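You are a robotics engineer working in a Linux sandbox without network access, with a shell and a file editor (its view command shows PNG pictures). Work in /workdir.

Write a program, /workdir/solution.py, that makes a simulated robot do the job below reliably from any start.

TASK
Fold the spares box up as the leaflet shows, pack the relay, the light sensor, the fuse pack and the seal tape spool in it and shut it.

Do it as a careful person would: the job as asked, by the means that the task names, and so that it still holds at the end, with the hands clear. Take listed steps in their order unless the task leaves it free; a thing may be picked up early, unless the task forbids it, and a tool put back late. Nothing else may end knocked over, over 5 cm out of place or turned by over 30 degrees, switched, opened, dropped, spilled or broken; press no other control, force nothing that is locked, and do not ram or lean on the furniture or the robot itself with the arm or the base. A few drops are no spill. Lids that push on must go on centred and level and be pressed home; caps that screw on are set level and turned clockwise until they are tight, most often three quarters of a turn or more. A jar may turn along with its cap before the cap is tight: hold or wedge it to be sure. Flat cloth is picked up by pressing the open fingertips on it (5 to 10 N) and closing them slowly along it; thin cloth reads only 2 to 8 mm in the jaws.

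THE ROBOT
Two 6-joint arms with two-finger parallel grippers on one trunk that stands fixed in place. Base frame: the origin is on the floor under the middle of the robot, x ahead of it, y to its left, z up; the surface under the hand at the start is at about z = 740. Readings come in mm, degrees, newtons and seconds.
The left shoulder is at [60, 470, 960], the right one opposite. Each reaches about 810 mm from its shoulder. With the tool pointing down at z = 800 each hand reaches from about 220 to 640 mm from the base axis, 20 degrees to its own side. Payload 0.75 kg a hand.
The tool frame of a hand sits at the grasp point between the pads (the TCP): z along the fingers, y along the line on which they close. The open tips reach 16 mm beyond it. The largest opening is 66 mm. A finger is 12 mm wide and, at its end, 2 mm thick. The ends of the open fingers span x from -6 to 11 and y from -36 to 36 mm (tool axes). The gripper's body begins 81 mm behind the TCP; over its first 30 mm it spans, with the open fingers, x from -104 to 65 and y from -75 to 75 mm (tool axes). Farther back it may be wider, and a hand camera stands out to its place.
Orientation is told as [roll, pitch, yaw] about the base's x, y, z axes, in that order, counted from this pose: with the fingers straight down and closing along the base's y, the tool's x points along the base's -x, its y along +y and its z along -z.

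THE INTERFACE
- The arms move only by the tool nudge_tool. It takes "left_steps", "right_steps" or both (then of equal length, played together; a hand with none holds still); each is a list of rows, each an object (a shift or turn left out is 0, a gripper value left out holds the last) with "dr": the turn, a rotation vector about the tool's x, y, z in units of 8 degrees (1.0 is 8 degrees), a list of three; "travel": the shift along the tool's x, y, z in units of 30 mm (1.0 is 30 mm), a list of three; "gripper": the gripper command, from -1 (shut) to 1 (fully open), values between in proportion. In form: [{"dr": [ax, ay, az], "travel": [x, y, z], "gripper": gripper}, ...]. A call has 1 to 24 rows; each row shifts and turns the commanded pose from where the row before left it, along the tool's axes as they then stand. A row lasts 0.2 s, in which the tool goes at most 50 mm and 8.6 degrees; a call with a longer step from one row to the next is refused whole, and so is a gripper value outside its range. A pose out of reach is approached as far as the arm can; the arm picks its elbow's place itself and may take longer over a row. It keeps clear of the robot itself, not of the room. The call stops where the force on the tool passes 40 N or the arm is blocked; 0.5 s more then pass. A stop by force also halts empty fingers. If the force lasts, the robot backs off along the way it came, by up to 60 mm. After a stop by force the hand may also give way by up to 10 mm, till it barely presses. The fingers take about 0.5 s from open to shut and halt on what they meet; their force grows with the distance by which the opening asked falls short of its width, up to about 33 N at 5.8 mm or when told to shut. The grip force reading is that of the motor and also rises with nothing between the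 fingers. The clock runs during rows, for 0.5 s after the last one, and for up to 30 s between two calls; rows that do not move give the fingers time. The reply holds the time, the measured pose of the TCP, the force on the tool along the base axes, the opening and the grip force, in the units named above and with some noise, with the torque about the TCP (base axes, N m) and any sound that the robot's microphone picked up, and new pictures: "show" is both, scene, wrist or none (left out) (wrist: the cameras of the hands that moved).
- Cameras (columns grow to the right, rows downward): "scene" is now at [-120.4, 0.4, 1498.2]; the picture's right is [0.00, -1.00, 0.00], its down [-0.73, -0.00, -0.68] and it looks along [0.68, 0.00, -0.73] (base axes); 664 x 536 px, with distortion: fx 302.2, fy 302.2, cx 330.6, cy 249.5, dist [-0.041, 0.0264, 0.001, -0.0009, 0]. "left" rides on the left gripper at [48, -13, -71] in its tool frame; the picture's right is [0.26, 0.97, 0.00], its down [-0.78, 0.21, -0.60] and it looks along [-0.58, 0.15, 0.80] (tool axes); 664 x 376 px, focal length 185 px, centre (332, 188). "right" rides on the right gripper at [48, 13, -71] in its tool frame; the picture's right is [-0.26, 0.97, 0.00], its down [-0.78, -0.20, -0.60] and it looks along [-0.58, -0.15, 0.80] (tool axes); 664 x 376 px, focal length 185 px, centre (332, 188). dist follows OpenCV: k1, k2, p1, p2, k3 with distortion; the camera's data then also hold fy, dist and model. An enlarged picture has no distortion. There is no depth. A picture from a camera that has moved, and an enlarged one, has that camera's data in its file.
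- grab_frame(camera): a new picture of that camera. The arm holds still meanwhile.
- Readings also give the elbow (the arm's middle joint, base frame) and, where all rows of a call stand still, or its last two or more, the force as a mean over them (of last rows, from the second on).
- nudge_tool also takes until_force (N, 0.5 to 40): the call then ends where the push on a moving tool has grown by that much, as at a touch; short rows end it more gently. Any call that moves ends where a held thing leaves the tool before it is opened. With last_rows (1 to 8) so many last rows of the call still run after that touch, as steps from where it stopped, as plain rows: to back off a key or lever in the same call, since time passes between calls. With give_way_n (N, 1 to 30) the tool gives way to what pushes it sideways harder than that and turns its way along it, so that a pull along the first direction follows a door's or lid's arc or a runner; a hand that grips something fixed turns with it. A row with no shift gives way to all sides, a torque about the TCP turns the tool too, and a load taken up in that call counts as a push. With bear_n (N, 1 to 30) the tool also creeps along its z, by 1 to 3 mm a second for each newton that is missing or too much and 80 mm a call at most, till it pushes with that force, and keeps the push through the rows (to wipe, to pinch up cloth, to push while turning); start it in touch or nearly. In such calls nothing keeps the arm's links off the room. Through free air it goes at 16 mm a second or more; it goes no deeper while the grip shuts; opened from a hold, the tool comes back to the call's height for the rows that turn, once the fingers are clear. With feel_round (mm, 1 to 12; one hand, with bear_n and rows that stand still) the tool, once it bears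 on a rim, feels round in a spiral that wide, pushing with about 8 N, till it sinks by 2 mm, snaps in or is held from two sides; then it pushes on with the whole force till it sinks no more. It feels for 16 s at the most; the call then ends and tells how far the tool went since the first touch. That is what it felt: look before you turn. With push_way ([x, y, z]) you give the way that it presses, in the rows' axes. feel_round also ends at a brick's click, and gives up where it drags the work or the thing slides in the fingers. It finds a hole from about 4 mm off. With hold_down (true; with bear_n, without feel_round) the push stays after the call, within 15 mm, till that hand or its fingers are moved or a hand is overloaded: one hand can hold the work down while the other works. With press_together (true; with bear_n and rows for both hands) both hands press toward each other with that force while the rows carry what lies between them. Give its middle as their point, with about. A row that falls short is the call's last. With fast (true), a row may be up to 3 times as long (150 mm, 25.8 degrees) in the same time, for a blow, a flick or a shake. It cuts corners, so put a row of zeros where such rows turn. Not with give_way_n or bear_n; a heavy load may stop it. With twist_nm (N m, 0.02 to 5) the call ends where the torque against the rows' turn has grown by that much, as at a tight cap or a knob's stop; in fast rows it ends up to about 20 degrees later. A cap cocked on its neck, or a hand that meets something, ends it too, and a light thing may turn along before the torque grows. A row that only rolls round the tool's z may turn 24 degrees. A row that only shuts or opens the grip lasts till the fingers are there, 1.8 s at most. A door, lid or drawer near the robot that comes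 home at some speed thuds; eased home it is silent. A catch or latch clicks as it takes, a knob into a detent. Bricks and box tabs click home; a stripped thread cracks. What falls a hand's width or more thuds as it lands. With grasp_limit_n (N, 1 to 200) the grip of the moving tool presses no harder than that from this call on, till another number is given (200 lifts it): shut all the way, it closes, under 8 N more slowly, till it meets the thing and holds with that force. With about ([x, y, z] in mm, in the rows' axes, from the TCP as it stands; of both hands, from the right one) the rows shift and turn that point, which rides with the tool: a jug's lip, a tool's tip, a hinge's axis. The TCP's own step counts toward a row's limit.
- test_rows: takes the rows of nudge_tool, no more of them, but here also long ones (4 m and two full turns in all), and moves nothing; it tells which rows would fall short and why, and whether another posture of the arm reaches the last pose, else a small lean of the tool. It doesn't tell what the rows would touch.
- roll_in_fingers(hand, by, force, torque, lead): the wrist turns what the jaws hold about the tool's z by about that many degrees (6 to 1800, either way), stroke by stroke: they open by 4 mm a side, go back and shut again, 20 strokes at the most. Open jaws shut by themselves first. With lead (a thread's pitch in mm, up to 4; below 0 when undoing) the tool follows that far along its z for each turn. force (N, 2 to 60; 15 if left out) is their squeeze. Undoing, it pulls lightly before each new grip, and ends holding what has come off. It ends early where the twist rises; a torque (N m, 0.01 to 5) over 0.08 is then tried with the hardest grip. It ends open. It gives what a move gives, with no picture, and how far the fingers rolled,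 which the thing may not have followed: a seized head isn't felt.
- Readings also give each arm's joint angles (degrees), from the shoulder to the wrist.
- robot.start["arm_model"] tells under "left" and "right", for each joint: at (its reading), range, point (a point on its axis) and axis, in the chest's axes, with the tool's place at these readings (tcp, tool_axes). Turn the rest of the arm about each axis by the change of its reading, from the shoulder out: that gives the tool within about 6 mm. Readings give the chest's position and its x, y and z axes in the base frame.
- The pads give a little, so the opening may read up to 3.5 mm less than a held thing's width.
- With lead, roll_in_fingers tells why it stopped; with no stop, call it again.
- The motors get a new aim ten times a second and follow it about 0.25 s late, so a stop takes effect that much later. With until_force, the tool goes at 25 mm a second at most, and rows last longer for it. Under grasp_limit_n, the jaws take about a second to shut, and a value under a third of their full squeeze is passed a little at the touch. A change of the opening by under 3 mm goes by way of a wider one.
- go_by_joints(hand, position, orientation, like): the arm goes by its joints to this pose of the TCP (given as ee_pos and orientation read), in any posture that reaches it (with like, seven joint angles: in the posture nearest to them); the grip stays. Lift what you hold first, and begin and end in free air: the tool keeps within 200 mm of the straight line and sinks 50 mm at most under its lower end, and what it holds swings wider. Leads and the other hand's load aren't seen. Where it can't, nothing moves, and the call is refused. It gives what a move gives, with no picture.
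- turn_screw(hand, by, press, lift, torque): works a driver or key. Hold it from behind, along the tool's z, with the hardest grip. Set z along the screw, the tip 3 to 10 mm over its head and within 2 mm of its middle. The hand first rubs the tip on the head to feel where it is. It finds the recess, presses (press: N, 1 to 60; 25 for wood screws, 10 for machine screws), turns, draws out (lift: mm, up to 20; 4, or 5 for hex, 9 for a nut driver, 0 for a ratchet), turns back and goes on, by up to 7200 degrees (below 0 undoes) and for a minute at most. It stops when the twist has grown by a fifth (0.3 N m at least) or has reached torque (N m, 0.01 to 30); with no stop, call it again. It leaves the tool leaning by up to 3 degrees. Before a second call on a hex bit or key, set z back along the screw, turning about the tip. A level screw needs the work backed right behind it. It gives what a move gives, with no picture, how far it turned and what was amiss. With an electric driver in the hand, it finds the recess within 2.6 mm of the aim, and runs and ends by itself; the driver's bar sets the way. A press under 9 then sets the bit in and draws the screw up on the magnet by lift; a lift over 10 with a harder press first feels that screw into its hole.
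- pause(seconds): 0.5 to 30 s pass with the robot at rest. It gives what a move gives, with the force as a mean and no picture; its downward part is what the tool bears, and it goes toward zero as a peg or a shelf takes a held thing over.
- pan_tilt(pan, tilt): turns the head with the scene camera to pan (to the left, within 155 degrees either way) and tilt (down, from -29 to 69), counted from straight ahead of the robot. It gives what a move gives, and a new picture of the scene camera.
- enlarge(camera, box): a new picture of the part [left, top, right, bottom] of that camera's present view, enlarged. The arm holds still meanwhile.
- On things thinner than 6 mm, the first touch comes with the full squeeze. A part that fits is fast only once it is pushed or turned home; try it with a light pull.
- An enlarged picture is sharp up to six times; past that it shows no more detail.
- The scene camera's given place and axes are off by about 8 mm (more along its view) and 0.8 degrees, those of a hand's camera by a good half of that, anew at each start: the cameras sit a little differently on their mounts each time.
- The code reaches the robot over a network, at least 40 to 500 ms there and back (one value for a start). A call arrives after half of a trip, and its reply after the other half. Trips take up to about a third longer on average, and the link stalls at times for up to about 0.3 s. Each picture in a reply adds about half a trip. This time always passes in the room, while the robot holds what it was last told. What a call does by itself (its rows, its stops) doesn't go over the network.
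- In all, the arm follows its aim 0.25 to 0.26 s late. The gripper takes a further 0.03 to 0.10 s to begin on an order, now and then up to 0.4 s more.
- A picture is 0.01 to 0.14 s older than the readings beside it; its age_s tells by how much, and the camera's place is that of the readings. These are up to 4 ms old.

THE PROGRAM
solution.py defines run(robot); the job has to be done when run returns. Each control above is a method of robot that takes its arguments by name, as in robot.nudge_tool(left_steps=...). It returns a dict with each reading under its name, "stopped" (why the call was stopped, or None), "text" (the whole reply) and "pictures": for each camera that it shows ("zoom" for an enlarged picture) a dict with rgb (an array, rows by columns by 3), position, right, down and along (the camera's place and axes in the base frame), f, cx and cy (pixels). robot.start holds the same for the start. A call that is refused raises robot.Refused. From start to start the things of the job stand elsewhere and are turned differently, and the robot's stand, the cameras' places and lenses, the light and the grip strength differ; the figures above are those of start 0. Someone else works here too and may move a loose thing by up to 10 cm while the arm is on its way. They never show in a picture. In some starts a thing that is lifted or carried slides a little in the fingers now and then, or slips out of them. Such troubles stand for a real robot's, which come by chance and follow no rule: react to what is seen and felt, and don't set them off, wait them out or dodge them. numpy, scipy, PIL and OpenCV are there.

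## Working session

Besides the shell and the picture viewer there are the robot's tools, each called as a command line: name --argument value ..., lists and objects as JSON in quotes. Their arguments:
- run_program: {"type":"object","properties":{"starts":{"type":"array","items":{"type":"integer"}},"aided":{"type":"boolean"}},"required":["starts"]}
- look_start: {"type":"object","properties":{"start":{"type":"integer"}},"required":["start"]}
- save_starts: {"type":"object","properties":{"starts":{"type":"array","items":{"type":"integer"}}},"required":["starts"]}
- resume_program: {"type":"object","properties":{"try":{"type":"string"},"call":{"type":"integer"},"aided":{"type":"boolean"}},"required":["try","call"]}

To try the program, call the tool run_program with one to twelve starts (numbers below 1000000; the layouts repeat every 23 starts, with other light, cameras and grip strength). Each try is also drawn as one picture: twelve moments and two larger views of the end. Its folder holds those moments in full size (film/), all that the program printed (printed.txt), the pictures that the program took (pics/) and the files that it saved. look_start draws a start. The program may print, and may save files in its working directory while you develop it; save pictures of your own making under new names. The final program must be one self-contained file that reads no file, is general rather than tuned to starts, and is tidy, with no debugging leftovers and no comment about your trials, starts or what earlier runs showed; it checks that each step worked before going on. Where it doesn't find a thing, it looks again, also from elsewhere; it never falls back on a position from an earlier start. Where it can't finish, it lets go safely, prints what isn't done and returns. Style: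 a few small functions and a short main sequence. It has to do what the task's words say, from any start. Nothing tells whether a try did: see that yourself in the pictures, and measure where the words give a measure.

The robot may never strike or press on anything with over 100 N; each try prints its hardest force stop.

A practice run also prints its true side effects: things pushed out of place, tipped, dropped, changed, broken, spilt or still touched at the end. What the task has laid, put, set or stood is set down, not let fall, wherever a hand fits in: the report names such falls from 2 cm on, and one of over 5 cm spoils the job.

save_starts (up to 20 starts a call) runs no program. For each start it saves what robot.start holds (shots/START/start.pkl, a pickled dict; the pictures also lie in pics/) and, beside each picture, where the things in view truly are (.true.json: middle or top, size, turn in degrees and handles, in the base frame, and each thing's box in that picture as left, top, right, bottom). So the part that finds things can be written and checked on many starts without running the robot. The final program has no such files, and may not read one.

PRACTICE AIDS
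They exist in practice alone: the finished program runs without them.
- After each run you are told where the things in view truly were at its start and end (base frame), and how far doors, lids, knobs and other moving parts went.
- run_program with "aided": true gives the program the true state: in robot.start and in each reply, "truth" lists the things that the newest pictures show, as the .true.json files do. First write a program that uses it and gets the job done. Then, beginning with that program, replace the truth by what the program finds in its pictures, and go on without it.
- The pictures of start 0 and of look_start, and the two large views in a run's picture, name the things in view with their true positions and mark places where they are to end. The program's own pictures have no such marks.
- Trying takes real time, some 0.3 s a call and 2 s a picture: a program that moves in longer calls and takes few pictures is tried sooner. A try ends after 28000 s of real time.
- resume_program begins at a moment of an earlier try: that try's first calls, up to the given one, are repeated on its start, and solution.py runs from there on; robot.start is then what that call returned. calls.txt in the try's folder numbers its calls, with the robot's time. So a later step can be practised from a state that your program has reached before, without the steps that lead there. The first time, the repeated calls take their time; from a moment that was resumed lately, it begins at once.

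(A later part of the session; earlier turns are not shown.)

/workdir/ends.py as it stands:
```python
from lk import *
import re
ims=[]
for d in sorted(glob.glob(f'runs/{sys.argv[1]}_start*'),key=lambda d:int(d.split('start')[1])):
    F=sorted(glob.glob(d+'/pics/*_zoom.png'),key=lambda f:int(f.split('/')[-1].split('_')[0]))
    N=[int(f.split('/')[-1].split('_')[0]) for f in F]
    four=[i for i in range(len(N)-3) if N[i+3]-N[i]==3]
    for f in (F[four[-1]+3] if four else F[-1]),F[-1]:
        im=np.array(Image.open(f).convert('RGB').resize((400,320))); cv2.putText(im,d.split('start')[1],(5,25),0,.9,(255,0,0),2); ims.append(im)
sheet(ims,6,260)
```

View /workdir/pics/m.png

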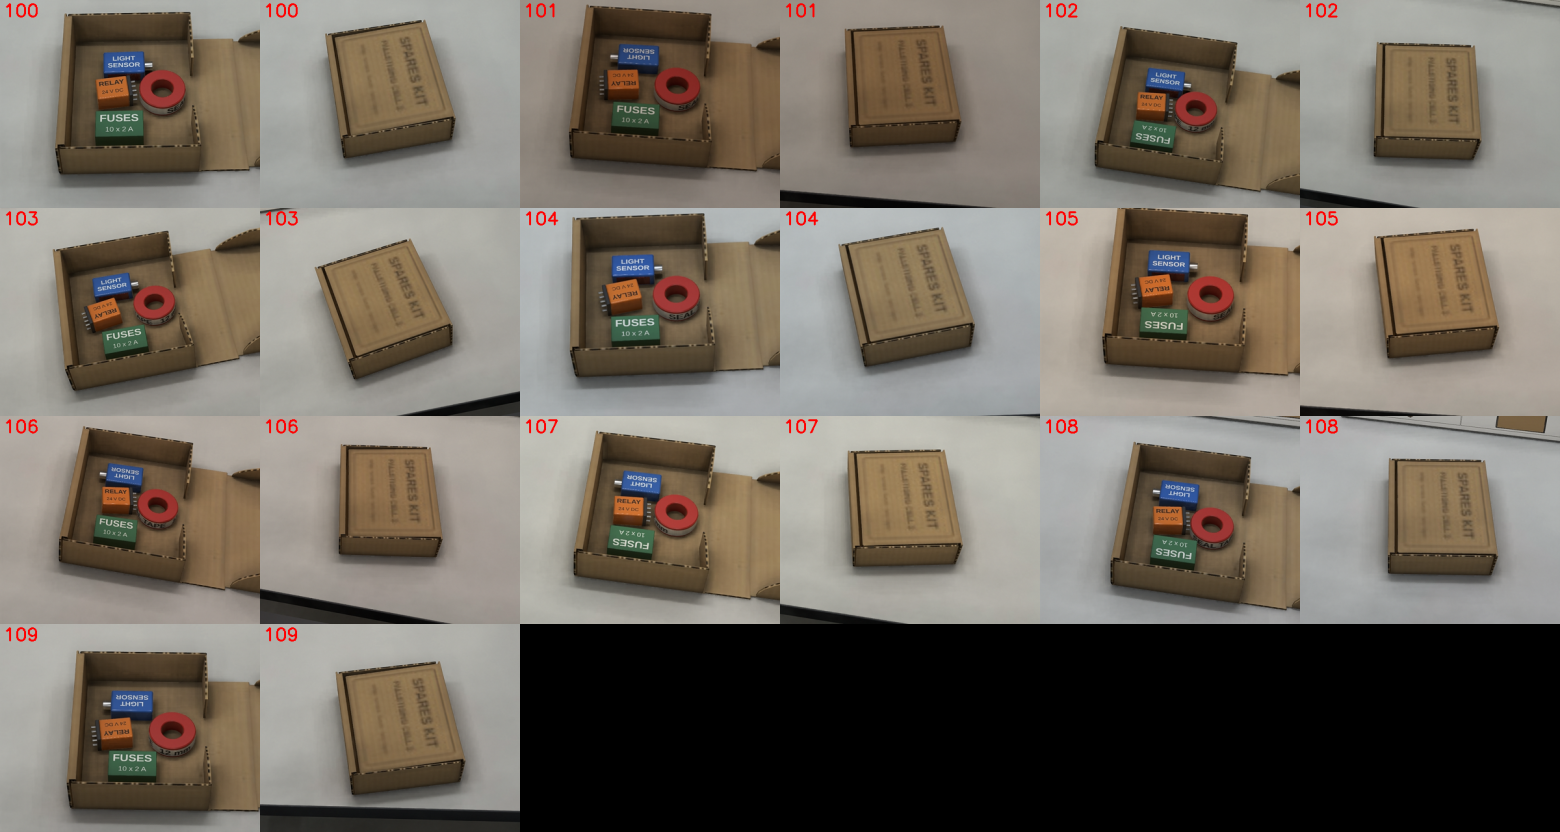

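run_program --starts '[110,111,115,116,117,118,119,120,121,122]'

```text
start 110: the program ran to its end; ended at 933 s after 519 calls; force stops 0; side effects: none; picture: runs/093_start110/film.png
truly, at the start (base frame, mm): spares box middle [378.0, -135.0, 741.0], turned 34.0 degrees; relay middle [360.0, 236.0, 750.0], turned 7.0 degrees; spares box inside top [377.0, -134.0, 743.0], turned 34.0 degrees; light sensor middle [615.0, 314.0, 749.0], turned 77.0 degrees; fuse pack middle [635.0, -327.0, 749.0], turned 28.0 degrees; seal tape spool middle [370.0, -454.0, 748.0], turned 42.0 degrees; spares box wall top middle [447.0, -237.0, 741.0], turned to -0.0 degrees (shut 90.0, open 0.0); spares box inner wall middle [462.0, -259.0, 741.0], turned to -0.0 degrees (shut 90.0, open 0.0); spares box left front ear middle [341.0, -278.0, 741.0], turned to -0.0 degrees (shut 90.0, open 0.0); spares box front wall middle [432.0, -214.0, 741.0], turned to -0.0 degrees (shut 90.0, open 0.0); spares box left side middle [286.0, -197.0, 741.0], turned to 0.0 degrees (shut 90.0, open 0.0); spares box lid flap middle [225.0, 90.0, 741.0], turned to 0.0 degrees (shut 90.0, open 0.0); spares box lid middle [274.0, 19.0, 741.0], turned to -0.0 degrees (shut 90.0, open 0.0); spares box right lid wing middle [355.0, 78.0, 741.0], turned to 0.0 degrees (shut 90.0, open 0.0); spares box right front ear middle [524.0, -154.0, 741.0], turned to -0.0 degrees (shut 90.0, open 0.0); spares box back wall middle [324.0, -56.0, 741.0], turned to -0.0 degrees (shut 90.0, open 0.0)
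truly, at the end (base frame, mm): spares box middle [425.0, -11.0, 741.0], turned -11.0 degrees; relay middle [421.0, -31.0, 753.0], turned 82.0 degrees; spares box inside top [425.0, -9.0, 743.0], turned -11.0 degrees; light sensor middle [380.0, -10.0, 752.0], turned 78.0 degrees; fuse pack middle [460.0, -38.0, 752.0], turned 77.0 degrees; seal tape spool middle [422.0, 29.0, 751.0], turned 62.0 degrees; spares box wall top middle [412.0, -78.0, 789.0], turned to 93.2 degrees (shut 90.0, open 0.0); spares box left front ear middle [355.0, -67.0, 766.0], turned to 89.6 degrees (shut 90.0, open 0.0); spares box front wall middle [411.0, -81.0, 766.0], turned to 89.4 degrees (shut 90.0, open 0.0); spares box left back ear middle [379.0, 67.0, 766.0], turned to 91.3 degrees (shut 90.0, open 0.0); spares box lid flap middle [413.0, -70.0, 770.0], turned to 87.1 degrees (shut 90.0, open 0.0); spares box inner wall middle [412.0, -74.0, 765.0], turned to 85.9 degrees (shut 90.0, open 0.0); spares box back wall middle [438.0, 61.0, 766.0], turned to 87.5 degrees (shut 90.0, open 0.0); spares box lid middle [426.0, -4.0, 789.0], turned to 92.5 degrees (shut 90.0, open 0.0); spares box left lid wing middle [346.0, 8.0, 771.0], turned to 95.0 degrees (shut 90.0, open 0.0); spares box left side middle [340.0, 6.0, 766.0], turned to 89.8 degrees (shut 90.0, open 0.0)
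truly, parts that move: spares box wall top turns from 90 (shut) to 0 (open) degrees: -0 at the start, -0.1 to 97.5 on the way, 93.2 at the end; spares box inner wall turns from 90 (shut) to 0 (open) degrees: -0 at the start, -0 to 110.7 on the way, 85.9 at the end; spares box left front ear turns from 90 (shut) to 0 (open) degrees: -0 at the start, -73.4 to 165 on the way, 89.6 at the end; spares box front wall turns from 90 (shut) to 0 (open) degrees: -0 at the start, -0 to 91.2 on the way, 89.4 at the end; spares box left side turns from 90 (shut) to 0 (open) degrees: 0 at the start, 0 to 159.9 on the way, 89.8 at the end; spares box lid flap turns from 90 (shut) to 0 (open) degrees: 0 at the start, 0 to 138.7 on the way, 87.1 at the end; spares box lid turns from 90 (shut) to 0 (open) degrees: -0 at the start, -1 to 92.8 on the way, 92.5 at the end; spares box right lid wing turns from 90 (shut) to 0 (open) degrees: 0 at the start, 0 to 172 on the way, 102.4 at the end
The box is folded, packed and shut.

start 111: the program ran to its end; ended at 1134 s after 521 calls; force stops 0; side effects: none; picture: runs/093_start111/film.png
truly, at the start (base frame, mm): spares box middle [421.0, 35.0, 741.0], turned 173.0 degrees; relay middle [395.0, 363.0, 750.0], turned -28.0 degrees; spares box inside top [421.0, 33.0, 743.0], turned 173.0 degrees; light sensor middle [548.0, 375.0, 749.0], turned -155.0 degrees; fuse pack middle [286.0, -350.0, 749.0], turned 38.0 degrees; seal tape spool middle [447.0, -420.0, 748.0], turned -107.0 degrees; spares box lid flap middle [389.0, -236.0, 741.0], turned to 0.0 degrees (shut 90.0, open 0.0); spares box lid middle [399.0, -150.0, 741.0], turned to -0.0 degrees (shut 90.0, open 0.0); spares box left lid wing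 middle [498.0, -165.0, 741.0], turned to 0.0 degrees (shut 90.0, open 0.0); spares box right lid wing middle [299.0, -141.0, 741.0], turned to 0.0 degrees (shut 90.0, open 0.0); spares box right front ear middle [323.0, 144.0, 741.0], turned to -0.0 degrees (shut 90.0, open 0.0); spares box back wall middle [410.0, -60.0, 741.0], turned to -0.0 degrees (shut 90.0, open 0.0); spares box right side middle [311.0, 48.0, 741.0], turned to 0.0 degrees (shut 90.0, open 0.0); spares box front wall middle [433.0, 130.0, 741.0], turned to -0.0 degrees (shut 90.0, open 0.0); spares box left back ear middle [520.0, -73.0, 741.0], turned to 0.0 degrees (shut 90.0, open 0.0); spares box wall top middle [436.0, 157.0, 741.0], turned to -0.0 degrees (shut 90.0, open 0.0)
truly, at the end (base frame, mm): spares box middle [419.0, 5.0, 741.0], turned -168.0 degrees; spares box inside top [419.0, 3.0, 743.0], turned -168.0 degrees; light sensor middle [454.0, 31.0, 752.0], turned 101.0 degrees; spares box wall top middle [405.0, 72.0, 789.0], turned to 92.5 degrees (shut 90.0, open 0.0); spares box right back ear middle [374.0, -74.0, 766.0], turned to 91.7 degrees (shut 90.0, open 0.0); spares box front wall middle [404.0, 75.0, 766.0], turned to 89.4 degrees (shut 90.0, open 0.0); spares box right front ear middle [348.0, 60.0, 766.0], turned to 89.6 degrees (shut 90.0, open 0.0); spares box inner wall middle [405.0, 68.0, 766.0], turned to 86.7 degrees (shut 90.0, open 0.0); spares box lid flap middle [406.0, 64.0, 768.0], turned to 86.5 degrees (shut 90.0, open 0.0); spares box back wall middle [434.0, -66.0, 766.0], turned to 87.6 degrees (shut 90.0, open 0.0); spares box right lid wing middle [342.0, -16.0, 771.0], turned to 99.2 degrees (shut 90.0, open 0.0); spares box lid middle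 [420.0, -2.0, 789.0], turned to 93.2 degrees (shut 90.0, open 0.0); spares box right side middle [334.0, -13.0, 766.0], turned to 89.8 degrees (shut 90.0, open 0.0)
truly, parts that move: spares box lid flap turns from 90 (shut) to 0 (open) degrees: 0 at the start, 0 to 140.3 on the way, 86.5 at the end; spares box lid turns from 90 (shut) to 0 (open) degrees: -0 at the start, -3.1 to 93.6 on the way, 93.2 at the end; spares box left lid wing turns from 90 (shut) to 0 (open) degrees: 0 at the start, 0 to 172 on the way, 102.9 at the end; spares box right lid wing turns from 90 (shut) to 0 (open) degrees: 0 at the start, 0 to 166.3 on the way, 99.2 at the end; spares box right front ear turns from 90 (shut) to 0 (open) degrees: -0 at the start, -72.8 to 167.3 on the way, 89.6 at the end; spares box back wall turns from 90 (shut) to 0 (open) degrees: -0 at the start, -1.2 to 90.6 on the way, 87.6 at the end; spares box right side turns from 90 (shut) to 0 (open) degrees: 0 at the start, 0 to 160.1 on the way, 89.8 at the end; spares box front wall turns from 90 (shut) to 0 (open) degrees: -0 at the start, -0 to 91.3 on the way, 89.4 at the end
The box is folded, packed and shut.

start 115: the program ran to its end; ended at 1014 s after 520 calls; force stops 0; side effects: none; picture: runs/093_start115/film.png
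truly, at the start (base frame, mm): spares box middle [466.0, -14.0, 741.0], turned 164.0 degrees; relay middle [506.0, 218.0, 750.0], turned 64.0 degrees; spares box inside top [465.0, -15.0, 743.0], turned 164.0 degrees; light sensor middle [516.0, 350.0, 749.0], turned -75.0 degrees; fuse pack middle [489.0, -383.0, 749.0], turned 138.0 degrees; seal tape spool middle [345.0, -340.0, 748.0], turned 47.0 degrees; spares box right lid wing middle [318.0, -169.0, 741.0], turned to 0.0 degrees (shut 90.0, open 0.0); spares box right back ear middle [333.0, -75.0, 741.0], turned to 0.0 degrees (shut 90.0, open 0.0); spares box right front ear middle [386.0, 110.0, 741.0], turned to -0.0 degrees (shut 90.0, open 0.0); spares box lid middle [415.0, -193.0, 741.0], turned to -0.0 degrees (shut 90.0, open 0.0); spares box right side middle [359.0, 16.0, 741.0], turned to 0.0 degrees (shut 90.0, open 0.0); spares box back wall middle [440.0, -106.0, 741.0], turned to -0.0 degrees (shut 90.0, open 0.0); spares box lid flap middle [392.0, -276.0, 741.0], turned to 0.0 degrees (shut 90.0, open 0.0); spares box front wall middle [492.0, 79.0, 741.0], turned to -0.0 degrees (shut 90.0, open 0.0); spares box wall top middle [499.0, 105.0, 741.0], turned to -0.0 degrees (shut 90.0, open 0.0); spares box inner wall middle [506.0, 131.0, 741.0], turned to 0.0 degrees (shut 90.0, open 0.0)
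truly, at the end (base frame, mm): spares box middle [413.0, 13.0, 741.0], turned -171.0 degrees; spares box inside top [414.0, 12.0, 743.0], turned -171.0 degrees; light sensor middle [453.0, 26.0, 752.0], turned -81.0 degrees; fuse pack middle [367.0, 17.0, 752.0], turned 97.0 degrees; spares box wall top middle [403.0, 81.0, 790.0], turned to 89.8 degrees (shut 90.0, open 0.0); spares box right front ear middle [346.0, 72.0, 766.0], turned to 89.6 degrees (shut 90.0, open 0.0); spares box front wall middle [402.0, 84.0, 766.0], turned to 89.4 degrees (shut 90.0, open 0.0); spares box lid flap middle [404.0, 73.0, 770.0], turned to 87.4 degrees (shut 90.0, open 0.0); spares box inner wall middle [403.0, 77.0, 766.0], turned to 89.3 degrees (shut 90.0, open 0.0); spares box right back ear middle [365.0, -62.0, 766.0], turned to 91.8 degrees (shut 90.0, open 0.0); spares box back wall middle [425.0, -58.0, 766.0], turned to 87.6 degrees (shut 90.0, open 0.0); spares box lid middle [415.0, 7.0, 790.0], turned to 92.2 degrees (shut 90.0, open 0.0); spares box right lid wing middle [336.0, -3.0, 772.0], turned to 98.1 degrees (shut 90.0, open 0.0); spares box right side middle [328.0, 0.0, 766.0], turned to 89.8 degrees (shut 90.0, open 0.0); spares box left back ear middle [483.0, -44.0, 766.0], turned to 91.4 degrees (shut 90.0, open 0.0); spares box left lid wing middle [491.0, 22.0, 772.0], turned to 102.6 degrees (shut 90.0, open 0.0)
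truly, parts that move: spares box right lid wing turns from 90 (shut) to 0 (open) degrees: 0 at the start, 0 to 164.7 on the way, 98.1 at the end; spares box right back ear turns from 90 (shut) to 0 (open) degrees: 0 at the start, -76 to 165.5 on the way, 91.8 at the end; spares box right front ear turns from 90 (shut) to 0 (open) degrees: -0 at the start, -71.2 to 166.7 on the way, 89.6 at the end; spares box lid turns from 90 (shut) to 0 (open) degrees: -0 at the start, -4 to 92.5 on the way, 92.2 at the end; spares box right side turns from 90 (shut) to 0 (open) degrees: 0 at the start, 0 to 160 on the way, 89.8 at the end; spares box back wall turns from 90 (shut) to 0 (open) degrees: -0 at the start, -1.1 to 90.6 on the way, 87.6 at the end; spares box lid flap turns from 90 (shut) to 0 (open) degrees: 0 at the start, 0 to 138.4 on the way, 87.4 at the end; spares box front wall turns from 90 (shut) to 0 (open) degrees: -0 at the start, -0 to 91.3 on the way, 89.4 at the end
The box is folded, packed and shut.

start 116: the program ran to its end; ended at 989 s after 538 calls; force stops 0; side effects: none; picture: runs/093_start116/film.png
truly, at the start (base frame, mm): spares box middle [460.0, -54.0, 741.0], turned -157.0 degrees; relay middle [669.0, 371.0, 750.0], turned 37.0 degrees; spares box inside top [460.0, -55.0, 743.0], turned -157.0 degrees; light sensor middle [434.0, 329.0, 749.0], turned -173.0 degrees; fuse pack middle [682.0, -374.0, 749.0], turned 170.0 degrees; seal tape spool middle [372.0, -359.0, 748.0], turned -41.0 degrees; spares box right side middle [358.0, -97.0, 741.0], turned to 0.0 degrees (shut 90.0, open 0.0); spares box right back ear middle [395.0, -184.0, 741.0], turned to 0.0 degrees (shut 90.0, open 0.0); spares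 box right front ear middle [320.0, -7.0, 741.0], turned to -0.0 degrees (shut 90.0, open 0.0); spares box inner wall middle [402.0, 85.0, 741.0], turned to 0.0 degrees (shut 90.0, open 0.0); spares box right lid wing middle [441.0, -267.0, 741.0], turned to 0.0 degrees (shut 90.0, open 0.0); spares box back wall middle [497.0, -142.0, 741.0], turned to -0.0 degrees (shut 90.0, open 0.0); spares box wall top middle [412.0, 60.0, 741.0], turned to -0.0 degrees (shut 90.0, open 0.0); spares box front wall middle [423.0, 34.0, 741.0], turned to -0.0 degrees (shut 90.0, open 0.0); spares box lid middle [532.0, -226.0, 741.0], turned to -0.0 degrees (shut 90.0, open 0.0); spares box left front ear middle [524.0, 79.0, 741.0], turned to -0.0 degrees (shut 90.0, open 0.0)
truly, at the end (base frame, mm): spares box middle [420.0, 12.0, 741.0], turned -169.0 degrees; spares box inside top [420.0, 10.0, 743.0], turned -169.0 degrees; light sensor middle [460.0, 37.0, 752.0], turned 101.0 degrees; spares box wall top middle [407.0, 79.0, 789.0], turned to 92.5 degrees (shut 90.0, open 0.0); spares box right front ear middle [350.0, 68.0, 766.0], turned to 89.6 degrees (shut 90.0, open 0.0); spares box front wall middle [406.0, 83.0, 766.0], turned to 89.4 degrees (shut 90.0, open 0.0); spares box lid flap middle [408.0, 71.0, 770.0], turned to 87.1 degrees (shut 90.0, open 0.0); spares box inner wall middle [407.0, 76.0, 766.0], turned to 86.7 degrees (shut 90.0, open 0.0); spares box back wall middle [434.0, -59.0, 766.0], turned to 87.5 degrees (shut 90.0, open 0.0); spares box right lid wing middle [342.0, -7.0, 771.0], turned to 96.7 degrees (shut 90.0, open 0.0); spares box lid middle [421.0, 5.0, 789.0], turned to 92.5 degrees (shut 90.0, open 0.0); spares box right side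 middle [335.0, -4.0, 766.0], turned to 89.7 degrees (shut 90.0, open 0.0); spares box left lid wing middle [497.0, 23.0, 772.0], turned to 102.4 degrees (shut 90.0, open 0.0)
truly, parts that move: spares box right side turns from 90 (shut) to 0 (open) degrees: 0 at the start, 0 to 158.6 on the way, 89.7 at the end; spares box right back ear turns from 90 (shut) to 0 (open) degrees: 0 at the start, -71.3 to 165 on the way, 90.4 at the end; spares box right front ear turns from 90 (shut) to 0 (open) degrees: -0 at the start, -71.4 to 162.3 on the way, 89.6 at the end; spares box inner wall turns from 90 (shut) to 0 (open) degrees: 0 at the start, 0 to 109.5 on the way, 86.7 at the end; spares box right lid wing turns from 90 (shut) to 0 (open) degrees: 0 at the start, 0 to 162.8 on the way, 96.7 at the end; spares box back wall turns from 90 (shut) to 0 (open) degrees: -0 at the start, -0.9 to 90.5 on the way, 87.5 at the end; spares box wall top turns from 90 (shut) to 0 (open) degrees: -0 at the start, -0 to 97 on the way, 92.5 at the end; spares box front wall turns from 90 (shut) to 0 (open) degrees: -0 at the start, -0 to 91.2 on the way, 89.4 at the end
packing the light sensor: the jaws have missed it
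packing the light sensor: not yet
The box is folded, packed and shut.

start 117: the program ran to its end; ended at 1078 s after 516 calls; force stops 0; side effects: none; picture: runs/093_start117/film.png
truly, at the start (base frame, mm): spares box middle [457.0, 67.0, 741.0], turned 166.0 degrees; relay middle [401.0, 311.0, 750.0], turned -75.0 degrees; spares box inside top [457.0, 66.0, 743.0], turned 166.0 degrees; light sensor middle [487.0, 387.0, 749.0], turned 1.0 degrees; fuse pack middle [388.0, -372.0, 749.0], turned -128.0 degrees; seal tape spool middle [557.0, -294.0, 748.0], turned -43.0 degrees; spares box right front ear middle [374.0, 189.0, 741.0], turned to -0.0 degrees (shut 90.0, open 0.0); spares box right side middle [350.0, 94.0, 741.0], turned to 0.0 degrees (shut 90.0, open 0.0); spares box front wall middle [480.0, 160.0, 741.0], turned to -0.0 degrees (shut 90.0, open 0.0); spares box wall top middle [487.0, 187.0, 741.0], turned to -0.0 degrees (shut 90.0, open 0.0); spares box inner wall middle [494.0, 213.0, 741.0], turned to 0.0 degrees (shut 90.0, open 0.0); spares box right back ear middle [327.0, 2.0, 741.0], turned to 0.0 degrees (shut 90.0, open 0.0); spares box right lid wing middle [314.0, -92.0, 741.0], turned to 0.0 degrees (shut 90.0, open 0.0); spares box back wall middle [434.0, -26.0, 741.0], turned to -0.0 degrees (shut 90.0, open 0.0); spares box lid middle [412.0, -113.0, 741.0], turned to -0.0 degrees (shut 90.0, open 0.0); spares box lid flap middle [391.0, -197.0, 741.0], turned to 0.0 degrees (shut 90.0, open 0.0)
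truly, at the end (base frame, mm): spares box middle [414.0, 9.0, 741.0], turned -170.0 degrees; spares box inside top [414.0, 7.0, 743.0], turned -170.0 degrees; light sensor middle [455.0, 25.0, 752.0], turned -82.0 degrees; spares box wall top middle [402.0, 77.0, 789.0], turned to 91.0 degrees (shut 90.0, open 0.0); spares box right front ear middle [346.0, 67.0, 766.0], turned to 89.6 degrees (shut 90.0, open 0.0); spares box front wall middle [402.0, 80.0, 766.0], turned to 89.4 degrees (shut 90.0, open 0.0); spares box lid flap middle [404.0, 68.0, 770.0], turned to 87.4 degrees (shut 90.0, open 0.0); spares box inner wall middle [403.0, 73.0, 766.0], turned to 88.1 degrees (shut 90.0, open 0.0); spares box right back ear middle [366.0, -67.0, 766.0], turned to 91.7 degrees (shut 90.0, open 0.0); spares box back wall middle [426.0, -63.0, 766.0], turned to 87.6 degrees (shut 90.0, open 0.0); spares box lid middle [415.0, 2.0, 790.0], turned to 92.2 degrees (shut 90.0, open 0.0); spares box right lid wing middle [336.0, -8.0, 772.0], turned to 98.2 degrees (shut 90.0, open 0.0); spares box right side middle [328.0, -5.0, 766.0], turned to 89.8 degrees (shut 90.0, open 0.0); spares box left lid wing middle [491.0, 18.0, 772.0], turned to 102.8 degrees (shut 90.0, open 0.0); spares box left side middle [499.0, 23.0, 766.0], turned to 89.7 degrees (shut 90.0, open 0.0)
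truly, parts that move: spares box right front ear turns from 90 (shut) to 0 (open) degrees: -0 at the start, -71.8 to 163.1 on the way, 89.6 at the end; spares box right side turns from 90 (shut) to 0 (open) degrees: 0 at the start, 0 to 160.1 on the way, 89.8 at the end; spares box front wall turns from 90 (shut) to 0 (open) degrees: -0 at the start, -0 to 91.3 on the way, 89.4 at the end; spares box wall top turns from 90 (shut) to 0 (open) degrees: -0 at the start, -0 to 97.2 on the way, 91 at the end; spares box inner wall turns from 90 (shut) to 0 (open) degrees: 0 at the start, 0 to 109.7 on the way, 88.1 at the end; spares box right back ear turns from 90 (shut) to 0 (open) degrees: 0 at the start, -76.3 to 167.3 on the way, 91.7 at the end; spares box right lid wing turns from 90 (shut) to 0 (open) degrees: 0 at the start, 0 to 164.7 on the way, 98.2 at the end; spares box back wall turns from 90 (shut) to 0 (open) degrees: -0 at the start, -1.1 to 90.7 on the way, 87.6 at the end
The box is folded, packed and shut.

start 118: the program ran to its end; ended at 948 s after 520 calls; force stops 0; side effects: none; picture: runs/093_start118/film.png
truly, at the start (base frame, mm): spares box middle [408.0, -30.0, 741.0], turned 7.0 degrees; relay middle [418.0, 323.0, 750.0], turned -177.0 degrees; spares box inside top [408.0, -28.0, 743.0], turned 7.0 degrees; light sensor middle [662.0, 258.0, 749.0], turned 22.0 degrees; fuse pack middle [433.0, -308.0, 749.0], turned 10.0 degrees; seal tape spool middle [562.0, -346.0, 748.0], turned 73.0 degrees; spares box lid middle [384.0, 155.0, 741.0], turned to 0.0 degrees (shut 90.0, open 0.0); spares box lid flap middle [373.0, 240.0, 741.0], turned to 0.0 degrees (shut 90.0, open 0.0); spares box left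 front ear middle [311.0, -141.0, 741.0], turned to -0.0 degrees (shut 90.0, open 0.0); spares box left lid wing middle [284.0, 145.0, 741.0], turned to 0.0 degrees (shut 90.0, open 0.0); spares box right lid wing middle [483.0, 171.0, 741.0], turned to 0.0 degrees (shut 90.0, open 0.0); spares box back wall middle [396.0, 65.0, 741.0], turned to -0.0 degrees (shut 90.0, open 0.0); spares box front wall middle [421.0, -125.0, 741.0], turned to -0.0 degrees (shut 90.0, open 0.0); spares box left side middle [298.0, -44.0, 741.0], turned to 0.0 degrees (shut 90.0, open 0.0); spares box wall top middle [424.0, -152.0, 741.0], turned to -0.0 degrees (shut 90.0, open 0.0); spares box inner wall middle [428.0, -179.0, 741.0], turned to 0.0 degrees (shut 90.0, open 0.0)
truly, at the end (base frame, mm): spares box middle [410.0, -10.0, 741.0], turned -7.0 degrees; spares box inside top [411.0, -8.0, 743.0], turned -7.0 degrees; light sensor middle [365.0, -24.0, 752.0], turned -97.0 degrees; spares box wall top middle [402.0, -78.0, 789.0], turned to 92.8 degrees (shut 90.0, open 0.0); spares box front wall middle [401.0, -81.0, 766.0], turned to 89.4 degrees (shut 90.0, open 0.0); spares box inner wall middle [402.0, -74.0, 766.0], turned to 86.3 degrees (shut 90.0, open 0.0); spares box lid flap middle [403.0, -69.0, 768.0], turned to 86.5 degrees (shut 90.0, open 0.0); spares box left back ear middle [360.0, 65.0, 766.0], turned to 91.6 degrees (shut 90.0, open 0.0); spares box back wall middle [420.0, 62.0, 766.0], turned to 87.6 degrees (shut 90.0, open 0.0); spares box lid middle [411.0, -3.0, 788.0], turned to 93.2 degrees (shut 90.0, open 0.0); spares box left lid wing middle [332.0, 5.0, 770.0], turned to 96.4 degrees (shut 90.0, open 0.0); spares box left side middle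 [324.0, 1.0, 766.0], turned to 89.7 degrees (shut 90.0, open 0.0); spares box right lid wing middle [488.0, -15.0, 771.0], turned to 102.5 degrees (shut 90.0, open 0.0); spares box right side middle [496.0, -21.0, 766.0], turned to 89.7 degrees (shut 90.0, open 0.0)
truly, parts that move: spares box lid turns from 90 (shut) to 0 (open) degrees: 0 at the start, -1.1 to 93.5 on the way, 93.2 at the end; spares box lid flap turns from 90 (shut) to 0 (open) degrees: 0 at the start, 0 to 138.3 on the way, 86.5 at the end; spares box left front ear turns from 90 (shut) to 0 (open) degrees: -0 at the start, -62.7 to 161.6 on the way, 89.6 at the end; spares box left lid wing turns from 90 (shut) to 0 (open) degrees: 0 at the start, 0 to 162.1 on the way, 96.4 at the end; spares box right lid wing turns from 90 (shut) to 0 (open) degrees: 0 at the start, 0 to 172 on the way, 102.5 at the end; spares box back wall turns from 90 (shut) to 0 (open) degrees: -0 at the start, -0.8 to 90.6 on the way, 87.6 at the end; spares box front wall turns from 90 (shut) to 0 (open) degrees: -0 at the start, -0 to 91.3 on the way, 89.4 at the end; spares box left side turns from 90 (shut) to 0 (open) degrees: 0 at the start, 0 to 157.4 on the way, 89.7 at the end
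The box is folded, packed and shut.

start 119: the program ran to its end; ended at 996 s after 564 calls; force stops 0; side effects: none; picture: runs/093_start119/film.png
truly, at the start (base frame, mm): spares box middle [431.0, -57.0, 741.0], turned 143.0 degrees; relay middle [568.0, 263.0, 750.0], turned 136.0 degrees; spares box inside top [430.0, -58.0, 743.0], turned 143.0 degrees; light sensor middle [529.0, 327.0, 749.0], turned -22.0 degrees; fuse pack middle [594.0, -271.0, 749.0], turned 169.0 degrees; seal tape spool middle [383.0, -414.0, 748.0], turned -24.0 degrees; spares box back wall middle [374.0, -133.0, 741.0], turned to -0.0 degrees (shut 90.0, open 0.0); spares box lid middle [319.0, -205.0, 741.0], turned to -0.0 degrees (shut 90.0, open 0.0); spares box right back ear middle [286.0, -66.0, 741.0], turned to 0.0 degrees (shut 90.0, open 0.0); spares box right lid wing middle [237.0, -147.0, 741.0], turned to 0.0 degrees (shut 90.0, open 0.0); spares box lid flap middle [267.0, -274.0, 741.0], turned to 0.0 degrees (shut 90.0, open 0.0); spares box left lid wing middle [397.0, -268.0, 741.0], turned to 0.0 degrees (shut 90.0, open 0.0); spares box left back ear middle [462.0, -199.0, 741.0], turned to 0.0 degrees (shut 90.0, open 0.0); spares box right side middle [343.0, 10.0, 741.0], turned to 0.0 degrees (shut 90.0, open 0.0); spares box left side middle [520.0, -124.0, 741.0], turned to 0.0 degrees (shut 90.0, open 0.0); spares box right front ear middle [402.0, 88.0, 741.0], turned to -0.0 degrees (shut 90.0, open 0.0)
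truly, at the end (base frame, mm): spares box middle [421.0, 8.0, 741.0], turned -169.0 degrees; spares box inside top [421.0, 7.0, 743.0], turned -169.0 degrees; light sensor middle [462.0, 25.0, 752.0], turned -78.0 degrees; spares box wall top middle [408.0, 76.0, 789.0], turned to 92.9 degrees (shut 90.0, open 0.0); spares box front wall middle [408.0, 79.0, 766.0], turned to 89.4 degrees (shut 90.0, open 0.0); spares box right front ear middle [352.0, 65.0, 766.0], turned to 89.6 degrees (shut 90.0, open 0.0); spares box inner wall middle [409.0, 72.0, 766.0], turned to 86.2 degrees (shut 90.0, open 0.0); spares box lid flap middle [410.0, 68.0, 768.0], turned to 86.5 degrees (shut 90.0, open 0.0); spares box right back ear middle [375.0, -69.0, 766.0], turned to 91.8 degrees (shut 90.0, open 0.0); spares box back wall middle [434.0, -63.0, 766.0], turned to 87.6 degrees (shut 90.0, open 0.0); spares box lid middle [422.0, 2.0, 789.0], turned to 93.1 degrees (shut 90.0, open 0.0); spares box right lid wing middle [344.0, -10.0, 771.0], turned to 98.4 degrees (shut 90.0, open 0.0); spares box right side middle [336.0, -8.0, 766.0], turned to 89.8 degrees (shut 90.0, open 0.0); spares box left lid wing middle [499.0, 19.0, 771.0], turned to 102.6 degrees (shut 90.0, open 0.0); spares box left side middle [506.0, 24.0, 766.0], turned to 89.7 degrees (shut 90.0, open 0.0)
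truly, parts that move: spares box back wall turns from 90 (shut) to 0 (open) degrees: -0 at the start, -0.8 to 90.6 on the way, 87.6 at the end; spares box lid turns from 90 (shut) to 0 (open) degrees: -0 at the start, -1.6 to 93.5 on the way, 93.1 at the end; spares box right back ear turns from 90 (shut) to 0 (open) degrees: 0 at the start, -76.7 to 165.4 on the way, 91.8 at the end; spares box right lid wing turns from 90 (shut) to 0 (open) degrees: 0 at the start, 0 to 165.5 on the way, 98.4 at the end; spares box lid flap turns from 90 (shut) to 0 (open) degrees: 0 at the start, 0 to 137.3 on the way, 86.5 at the end; spares box left lid wing turns from 90 (shut) to 0 (open) degrees: 0 at the start, 0 to 172 on the way, 102.6 at the end; spares box left back ear turns from 90 (shut) to 0 (open) degrees: 0 at the start, -58.7 to 163.3 on the way, 92.6 at the end; spares box right side turns from 90 (shut) to 0 (open) degrees: 0 at the start, 0 to 160.3 on the way, 89.8 at the end
packing the relay: not yet
packing the relay: no grasp of it is found
packing the relay: not yet
packing the relay: no grasp of it is found
The box is folded, packed and shut.

start 120: the program ran to its end; ended at 1022 s after 522 calls; force stops 0; side effects: none; picture: runs/093_start120/film.png
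truly, at the start (base frame, mm): spares box middle [423.0, 49.0, 741.0], turned 173.0 degrees; relay middle [259.0, 255.0, 750.0], turned 104.0 degrees; spares box inside top [423.0, 47.0, 743.0], turned 173.0 degrees; light sensor middle [550.0, 319.0, 749.0], turned -127.0 degrees; fuse pack middle [306.0, -318.0, 749.0], turned 38.0 degrees; seal tape spool middle [436.0, -391.0, 748.0], turned -22.0 degrees; spares box right lid wing middle [301.0, -127.0, 741.0], turned to 0.0 degrees (shut 90.0, open 0.0); spares box right back ear middle [302.0, -32.0, 741.0], turned to 0.0 degrees (shut 90.0, open 0.0); spares box lid middle [401.0, -136.0, 741.0], turned to -0.0 degrees (shut 90.0, open 0.0); spares box back wall middle [412.0, -46.0, 741.0], turned to -0.0 degrees (shut 90.0, open 0.0); spares box lid flap middle [390.0, -221.0, 741.0], turned to 0.0 degrees (shut 90.0, open 0.0); spares box right side middle [313.0, 62.0, 741.0], turned to 0.0 degrees (shut 90.0, open 0.0); spares box left lid wing middle [500.0, -151.0, 741.0], turned to 0.0 degrees (shut 90.0, open 0.0); spares box left back ear middle [521.0, -59.0, 741.0], turned to 0.0 degrees (shut 90.0, open 0.0); spares box right front ear middle [325.0, 159.0, 741.0], turned to -0.0 degrees (shut 90.0, open 0.0); spares box left side middle [533.0, 35.0, 741.0], turned to 0.0 degrees (shut 90.0, open 0.0)
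truly, at the end (base frame, mm): spares box middle [417.0, 5.0, 741.0], turned -172.0 degrees; spares box inside top [417.0, 4.0, 743.0], turned -172.0 degrees; light sensor middle [458.0, 20.0, 752.0], turned -83.0 degrees; fuse pack middle [370.0, 13.0, 752.0], turned 97.0 degrees; seal tape spool middle [426.0, -30.0, 751.0], turned 45.0 degrees; spares box wall top middle [408.0, 73.0, 789.0], turned to 93.2 degrees (shut 90.0, open 0.0); spares box right front ear middle [351.0, 66.0, 766.0], turned to 89.6 degrees (shut 90.0, open 0.0); spares box front wall middle [408.0, 77.0, 766.0], turned to 89.4 degrees (shut 90.0, open 0.0); spares box right back ear middle [367.0, -70.0, 766.0], turned to 90.5 degrees (shut 90.0, open 0.0); spares box inner wall middle [408.0, 70.0, 765.0], turned to 86.0 degrees (shut 90.0, open 0.0); spares box lid flap middle [409.0, 65.0, 768.0], turned to 86.3 degrees (shut 90.0, open 0.0); spares box back wall middle [426.0, -67.0, 766.0], turned to 87.5 degrees (shut 90.0, open 0.0); spares box lid middle [418.0, -1.0, 788.0], turned to 93.4 degrees (shut 90.0, open 0.0); spares box right lid wing middle [339.0, -9.0, 770.0], turned to 98.2 degrees (shut 90.0, open 0.0); spares box right side middle [331.0, -6.0, 766.0], turned to 89.7 degrees (shut 90.0, open 0.0); spares box left back ear middle [485.0, -54.0, 766.0], turned to 90.0 degrees (shut 90.0, open 0.0)
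truly, parts that move: spares box right lid wing turns from 90 (shut) to 0 (open) degrees: 0 at the start, 0 to 165.3 on the way, 98.2 at the end; spares box right back ear turns from 90 (shut) to 0 (open) degrees: 0 at the start, -76.1 to 166 on the way, 90.5 at the end; spares box lid turns from 90 (shut) to 0 (open) degrees: -0 at the start, -3.3 to 93.6 on the way, 93.4 at the end; spares box back wall turns from 90 (shut) to 0 (open) degrees: -0 at the start, -1.3 to 90.5 on the way, 87.5 at the end; spares box lid flap turns from 90 (shut) to 0 (open) degrees: 0 at the start, 0 to 137.5 on the way, 86.3 at the end; spares box right side turns from 90 (shut) to 0 (open) degrees: 0 at the start, 0 to 160.1 on the way, 89.7 at the end; spares box left lid wing turns from 90 (shut) to 0 (open) degrees: 0 at the start, 0 to 172 on the way, 102.6 at the end; spares box left back ear turns from 90 (shut) to 0 (open) degrees: 0 at the start, -62.6 to 162.4 on the way, 90 at the end
The box is folded, packed and shut.

start 121: the program ran to its end; ended at 1152 s after 535 calls; force stops 0; side effects: none; picture: runs/093_start121/film.png
truly, at the start (base frame, mm): spares box middle [439.0, -125.0, 741.0], turned 156.0 degrees; relay middle [328.0, 253.0, 750.0], turned 129.0 degrees; spares box inside top [439.0, -127.0, 743.0], turned 156.0 degrees; light sensor middle [509.0, 300.0, 749.0], turned 53.0 degrees; fuse pack middle [642.0, -409.0, 749.0], turned -171.0 degrees; seal tape spool middle [527.0, -374.0, 748.0], turned -13.0 degrees; spares box lid middle [363.0, -295.0, 741.0], turned to -0.0 degrees (shut 90.0, open 0.0); spares box back wall middle [400.0, -213.0, 741.0], turned to -0.0 degrees (shut 90.0, open 0.0); spares box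 right front ear middle [379.0, 9.0, 741.0], turned to -0.0 degrees (shut 90.0, open 0.0); spares box right lid wing middle [270.0, -257.0, 741.0], turned to 0.0 degrees (shut 90.0, open 0.0); spares box right back ear middle [300.0, -167.0, 741.0], turned to 0.0 degrees (shut 90.0, open 0.0); spares box lid flap middle [327.0, -374.0, 741.0], turned to 0.0 degrees (shut 90.0, open 0.0); spares box left lid wing middle [453.0, -339.0, 741.0], turned to 0.0 degrees (shut 90.0, open 0.0); spares box right side middle [339.0, -80.0, 741.0], turned to 0.0 degrees (shut 90.0, open 0.0); spares box left back ear middle [501.0, -258.0, 741.0], turned to 0.0 degrees (shut 90.0, open 0.0); spares box inner wall middle [501.0, 11.0, 741.0], turned to 0.0 degrees (shut 90.0, open 0.0)
truly, at the end (base frame, mm): spares box middle [423.0, 13.0, 741.0], turned -169.0 degrees; spares box inside top [423.0, 11.0, 743.0], turned -169.0 degrees; light sensor middle [459.0, 38.0, 752.0], turned 99.0 degrees; seal tape spool middle [433.0, -21.0, 751.0], turned 87.0 degrees; spares box wall top middle [410.0, 80.0, 790.0], turned to 89.9 degrees (shut 90.0, open 0.0); spares box right front ear middle [354.0, 69.0, 766.0], turned to 89.6 degrees (shut 90.0, open 0.0); spares box front wall middle [410.0, 83.0, 766.0], turned to 89.4 degrees (shut 90.0, open 0.0); spares box lid flap middle [412.0, 72.0, 772.0], turned to 87.7 degrees (shut 90.0, open 0.0); spares box right back ear middle [377.0, -66.0, 766.0], turned to 89.4 degrees (shut 90.0, open 0.0); spares box inner wall middle [411.0, 76.0, 766.0], turned to 89.3 degrees (shut 90.0, open 0.0); spares box back wall middle [437.0, -59.0, 766.0], turned to 87.4 degrees (shut 90.0, open 0.0); spares box lid middle [424.0, 5.0,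 790.0], turned to 91.9 degrees (shut 90.0, open 0.0); spares box right lid wing middle [345.0, -6.0, 772.0], turned to 97.1 degrees (shut 90.0, open 0.0); spares box right side middle [338.0, -4.0, 766.0], turned to 89.8 degrees (shut 90.0, open 0.0); spares box left back ear middle [494.0, -44.0, 765.0], turned to 89.4 degrees (shut 90.0, open 0.0); spares box left lid wing middle [500.0, 23.0, 773.0], turned to 102.7 degrees (shut 90.0, open 0.0)
truly, parts that move: spares box lid turns from 90 (shut) to 0 (open) degrees: -0 at the start, -4.3 to 92.3 on the way, 91.9 at the end; spares box back wall turns from 90 (shut) to 0 (open) degrees: -0 at the start, -1 to 90.6 on the way, 87.4 at the end; spares box right front ear turns from 90 (shut) to 0 (open) degrees: -0 at the start, -71.5 to 167.4 on the way, 89.6 at the end; spares box right lid wing turns from 90 (shut) to 0 (open) degrees: 0 at the start, 0 to 163.1 on the way, 97.1 at the end; spares box right back ear turns from 90 (shut) to 0 (open) degrees: 0 at the start, -75.8 to 165.7 on the way, 89.4 at the end; spares box lid flap turns from 90 (shut) to 0 (open) degrees: 0 at the start, 0 to 136.8 on the way, 87.7 at the end; spares box left lid wing turns from 90 (shut) to 0 (open) degrees: 0 at the start, 0 to 172 on the way, 102.7 at the end; spares box right side turns from 90 (shut) to 0 (open) degrees: 0 at the start, 0 to 160 on the way, 89.8 at the end
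The box is folded, packed and shut.

start 122: the program ran to its end; ended at 1024 s after 526 calls; force stops 0; side effects: none; picture: runs/093_start122/film.png
truly, at the start (base frame, mm): spares box middle [415.0, -57.0, 741.0], turned -163.0 degrees; relay middle [479.0, 344.0, 750.0], turned -91.0 degrees; spares box inside top [415.0, -59.0, 743.0], turned -163.0 degrees; light sensor middle [326.0, 323.0, 749.0], turned -82.0 degrees; fuse pack middle [364.0, -365.0, 749.0], turned 154.0 degrees; seal tape spool middle [501.0, -415.0, 748.0], turned -161.0 degrees; spares box inner wall middle [371.0, 86.0, 741.0], turned to 0.0 degrees (shut 90.0, open 0.0); spares box wall top middle [379.0, 61.0, 741.0], turned to -0.0 degrees (shut 90.0, open 0.0); spares box right back ear middle [337.0, -181.0, 741.0], turned to 0.0 degrees (shut 90.0, open 0.0); spares box right side middle [309.0, -90.0, 741.0], turned to 0.0 degrees (shut 90.0, open 0.0); spares box front wall middle [387.0, 34.0, 741.0], turned to -0.0 degrees (shut 90.0, open 0.0); spares box right front ear middle [281.0, 4.0, 741.0], turned to -0.0 degrees (shut 90.0, open 0.0); spares box back wall middle [443.0, -149.0, 741.0], turned to -0.0 degrees (shut 90.0, open 0.0); spares box right lid wing middle [375.0, -267.0, 741.0], turned to 0.0 degrees (shut 90.0, open 0.0); spares box left front ear middle [492.0, 68.0, 741.0], turned to -0.0 degrees (shut 90.0, open 0.0); spares box lid middle [470.0, -235.0, 741.0], turned to -0.0 degrees (shut 90.0, open 0.0)
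truly, at the end (base frame, mm): spares box middle [416.0, 5.0, 741.0], turned -171.0 degrees; spares box inside top [416.0, 4.0, 743.0], turned -171.0 degrees; light sensor middle [458.0, 22.0, 752.0], turned -81.0 degrees; fuse pack middle [372.0, 11.0, 752.0], turned 98.0 degrees; seal tape spool middle [423.0, -26.0, 751.0], turned -66.0 degrees; spares box wall top middle [405.0, 73.0, 789.0], turned to 92.6 degrees (shut 90.0, open 0.0); spares box right front ear middle [348.0, 64.0, 766.0], turned to 89.6 degrees (shut 90.0, open 0.0); spares box right back ear middle [367.0, -71.0, 766.0], turned to 91.3 degrees (shut 90.0, open 0.0); spares box front wall middle [404.0, 76.0, 766.0], turned to 89.4 degrees (shut 90.0, open 0.0); spares box inner wall middle [405.0, 69.0, 766.0], turned to 86.6 degrees (shut 90.0, open 0.0); spares box lid flap middle [406.0, 65.0, 768.0], turned to 86.5 degrees (shut 90.0, open 0.0); spares box back wall middle [427.0, -66.0, 766.0], turned to 87.6 degrees (shut 90.0, open 0.0); spares box right lid wing middle [338.0, -11.0, 771.0], turned to 98.1 degrees (shut 90.0, open 0.0); spares box lid middle [417.0, -1.0, 789.0], turned to 93.2 degrees (shut 90.0, open 0.0); spares box right side middle [330.0, -8.0, 766.0], turned to 89.7 degrees (shut 90.0, open 0.0); spares box left back ear middle [485.0, -52.0, 766.0], turned to 91.0 degrees (shut 90.0, open 0.0)
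truly, parts that move: spares box inner wall turns from 90 (shut) to 0 (open) degrees: 0 at the start, 0 to 109.7 on the way, 86.6 at the end; spares box wall top turns from 90 (shut) to 0 (open) degrees: -0 at the start, -0 to 94.9 on the way, 92.6 at the end; spares box right back ear turns from 90 (shut) to 0 (open) degrees: 0 at the start, -76 to 162.9 on the way, 91.3 at the end; spares box right side turns from 90 (shut) to 0 (open) degrees: 0 at the start, 0 to 160 on the way, 89.7 at the end; spares box front wall turns from 90 (shut) to 0 (open) degrees: -0 at the start, -0 to 91.3 on the way, 89.4 at the end; spares box right front ear turns from 90 (shut) to 0 (open) degrees: -0 at the start, -72.4 to 164.3 on the way, 89.6 at the end; spares box back wall turns from 90 (shut) to 0 (open) degrees: -0 at the start, -1.2 to 90.6 on the way, 87.6 at the end; spares box right lid wing turns from 90 (shut) to 0 (open) degrees: 0 at the start, 0 to 164.9 on the way, 98.1 at the end
The box is folded, packed and shut.
```

```bash
cd /workdir && python3 ends.py 093 && cp pics/m.png pics/m_ends.png && awk '$1>=278 && $1<=345' runs/093_start119/calls.txt | awk '{printf "%s:%s ",$1,substr($4,1,5)}'
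```

```text
278:nudge 279:nudge 280:nudge 281:nudge 282:nudge 283:pause 284:nudge 285:nudge 286:nudge 287:nudge 288:go_by 289:go_by 290:enlar 291:enlar 292:go_by 293:pause 294:grab_ 295:nudge 296:nudge 297:nudge 298:nudge 299:nudge 300:nudge 301:nudge 302:go_by 303:enlar 304:enlar 305:enlar 306:go_by 307:nudge 308:pause 309:grab_ 310:go_by 311:pause 312:grab_ 313:go_by 314:pause 315:grab_ 316:go_by 317:pause 318:grab_ 319:nudge 320:nudge 321:go_by 322:go_by 323:enlar 324:enlar 325:enlar 326:go_by 327:pause 328:grab_ 329:go_by 330:pause 331:grab_ 332:go_by 333:pause 334:grab_ 335:go_by 336:pause 337:grab_ 338:nudge 339:nudge 340:go_by 341:go_by 342:enlar 343:enlar 344:enlar 345:go_by 
```

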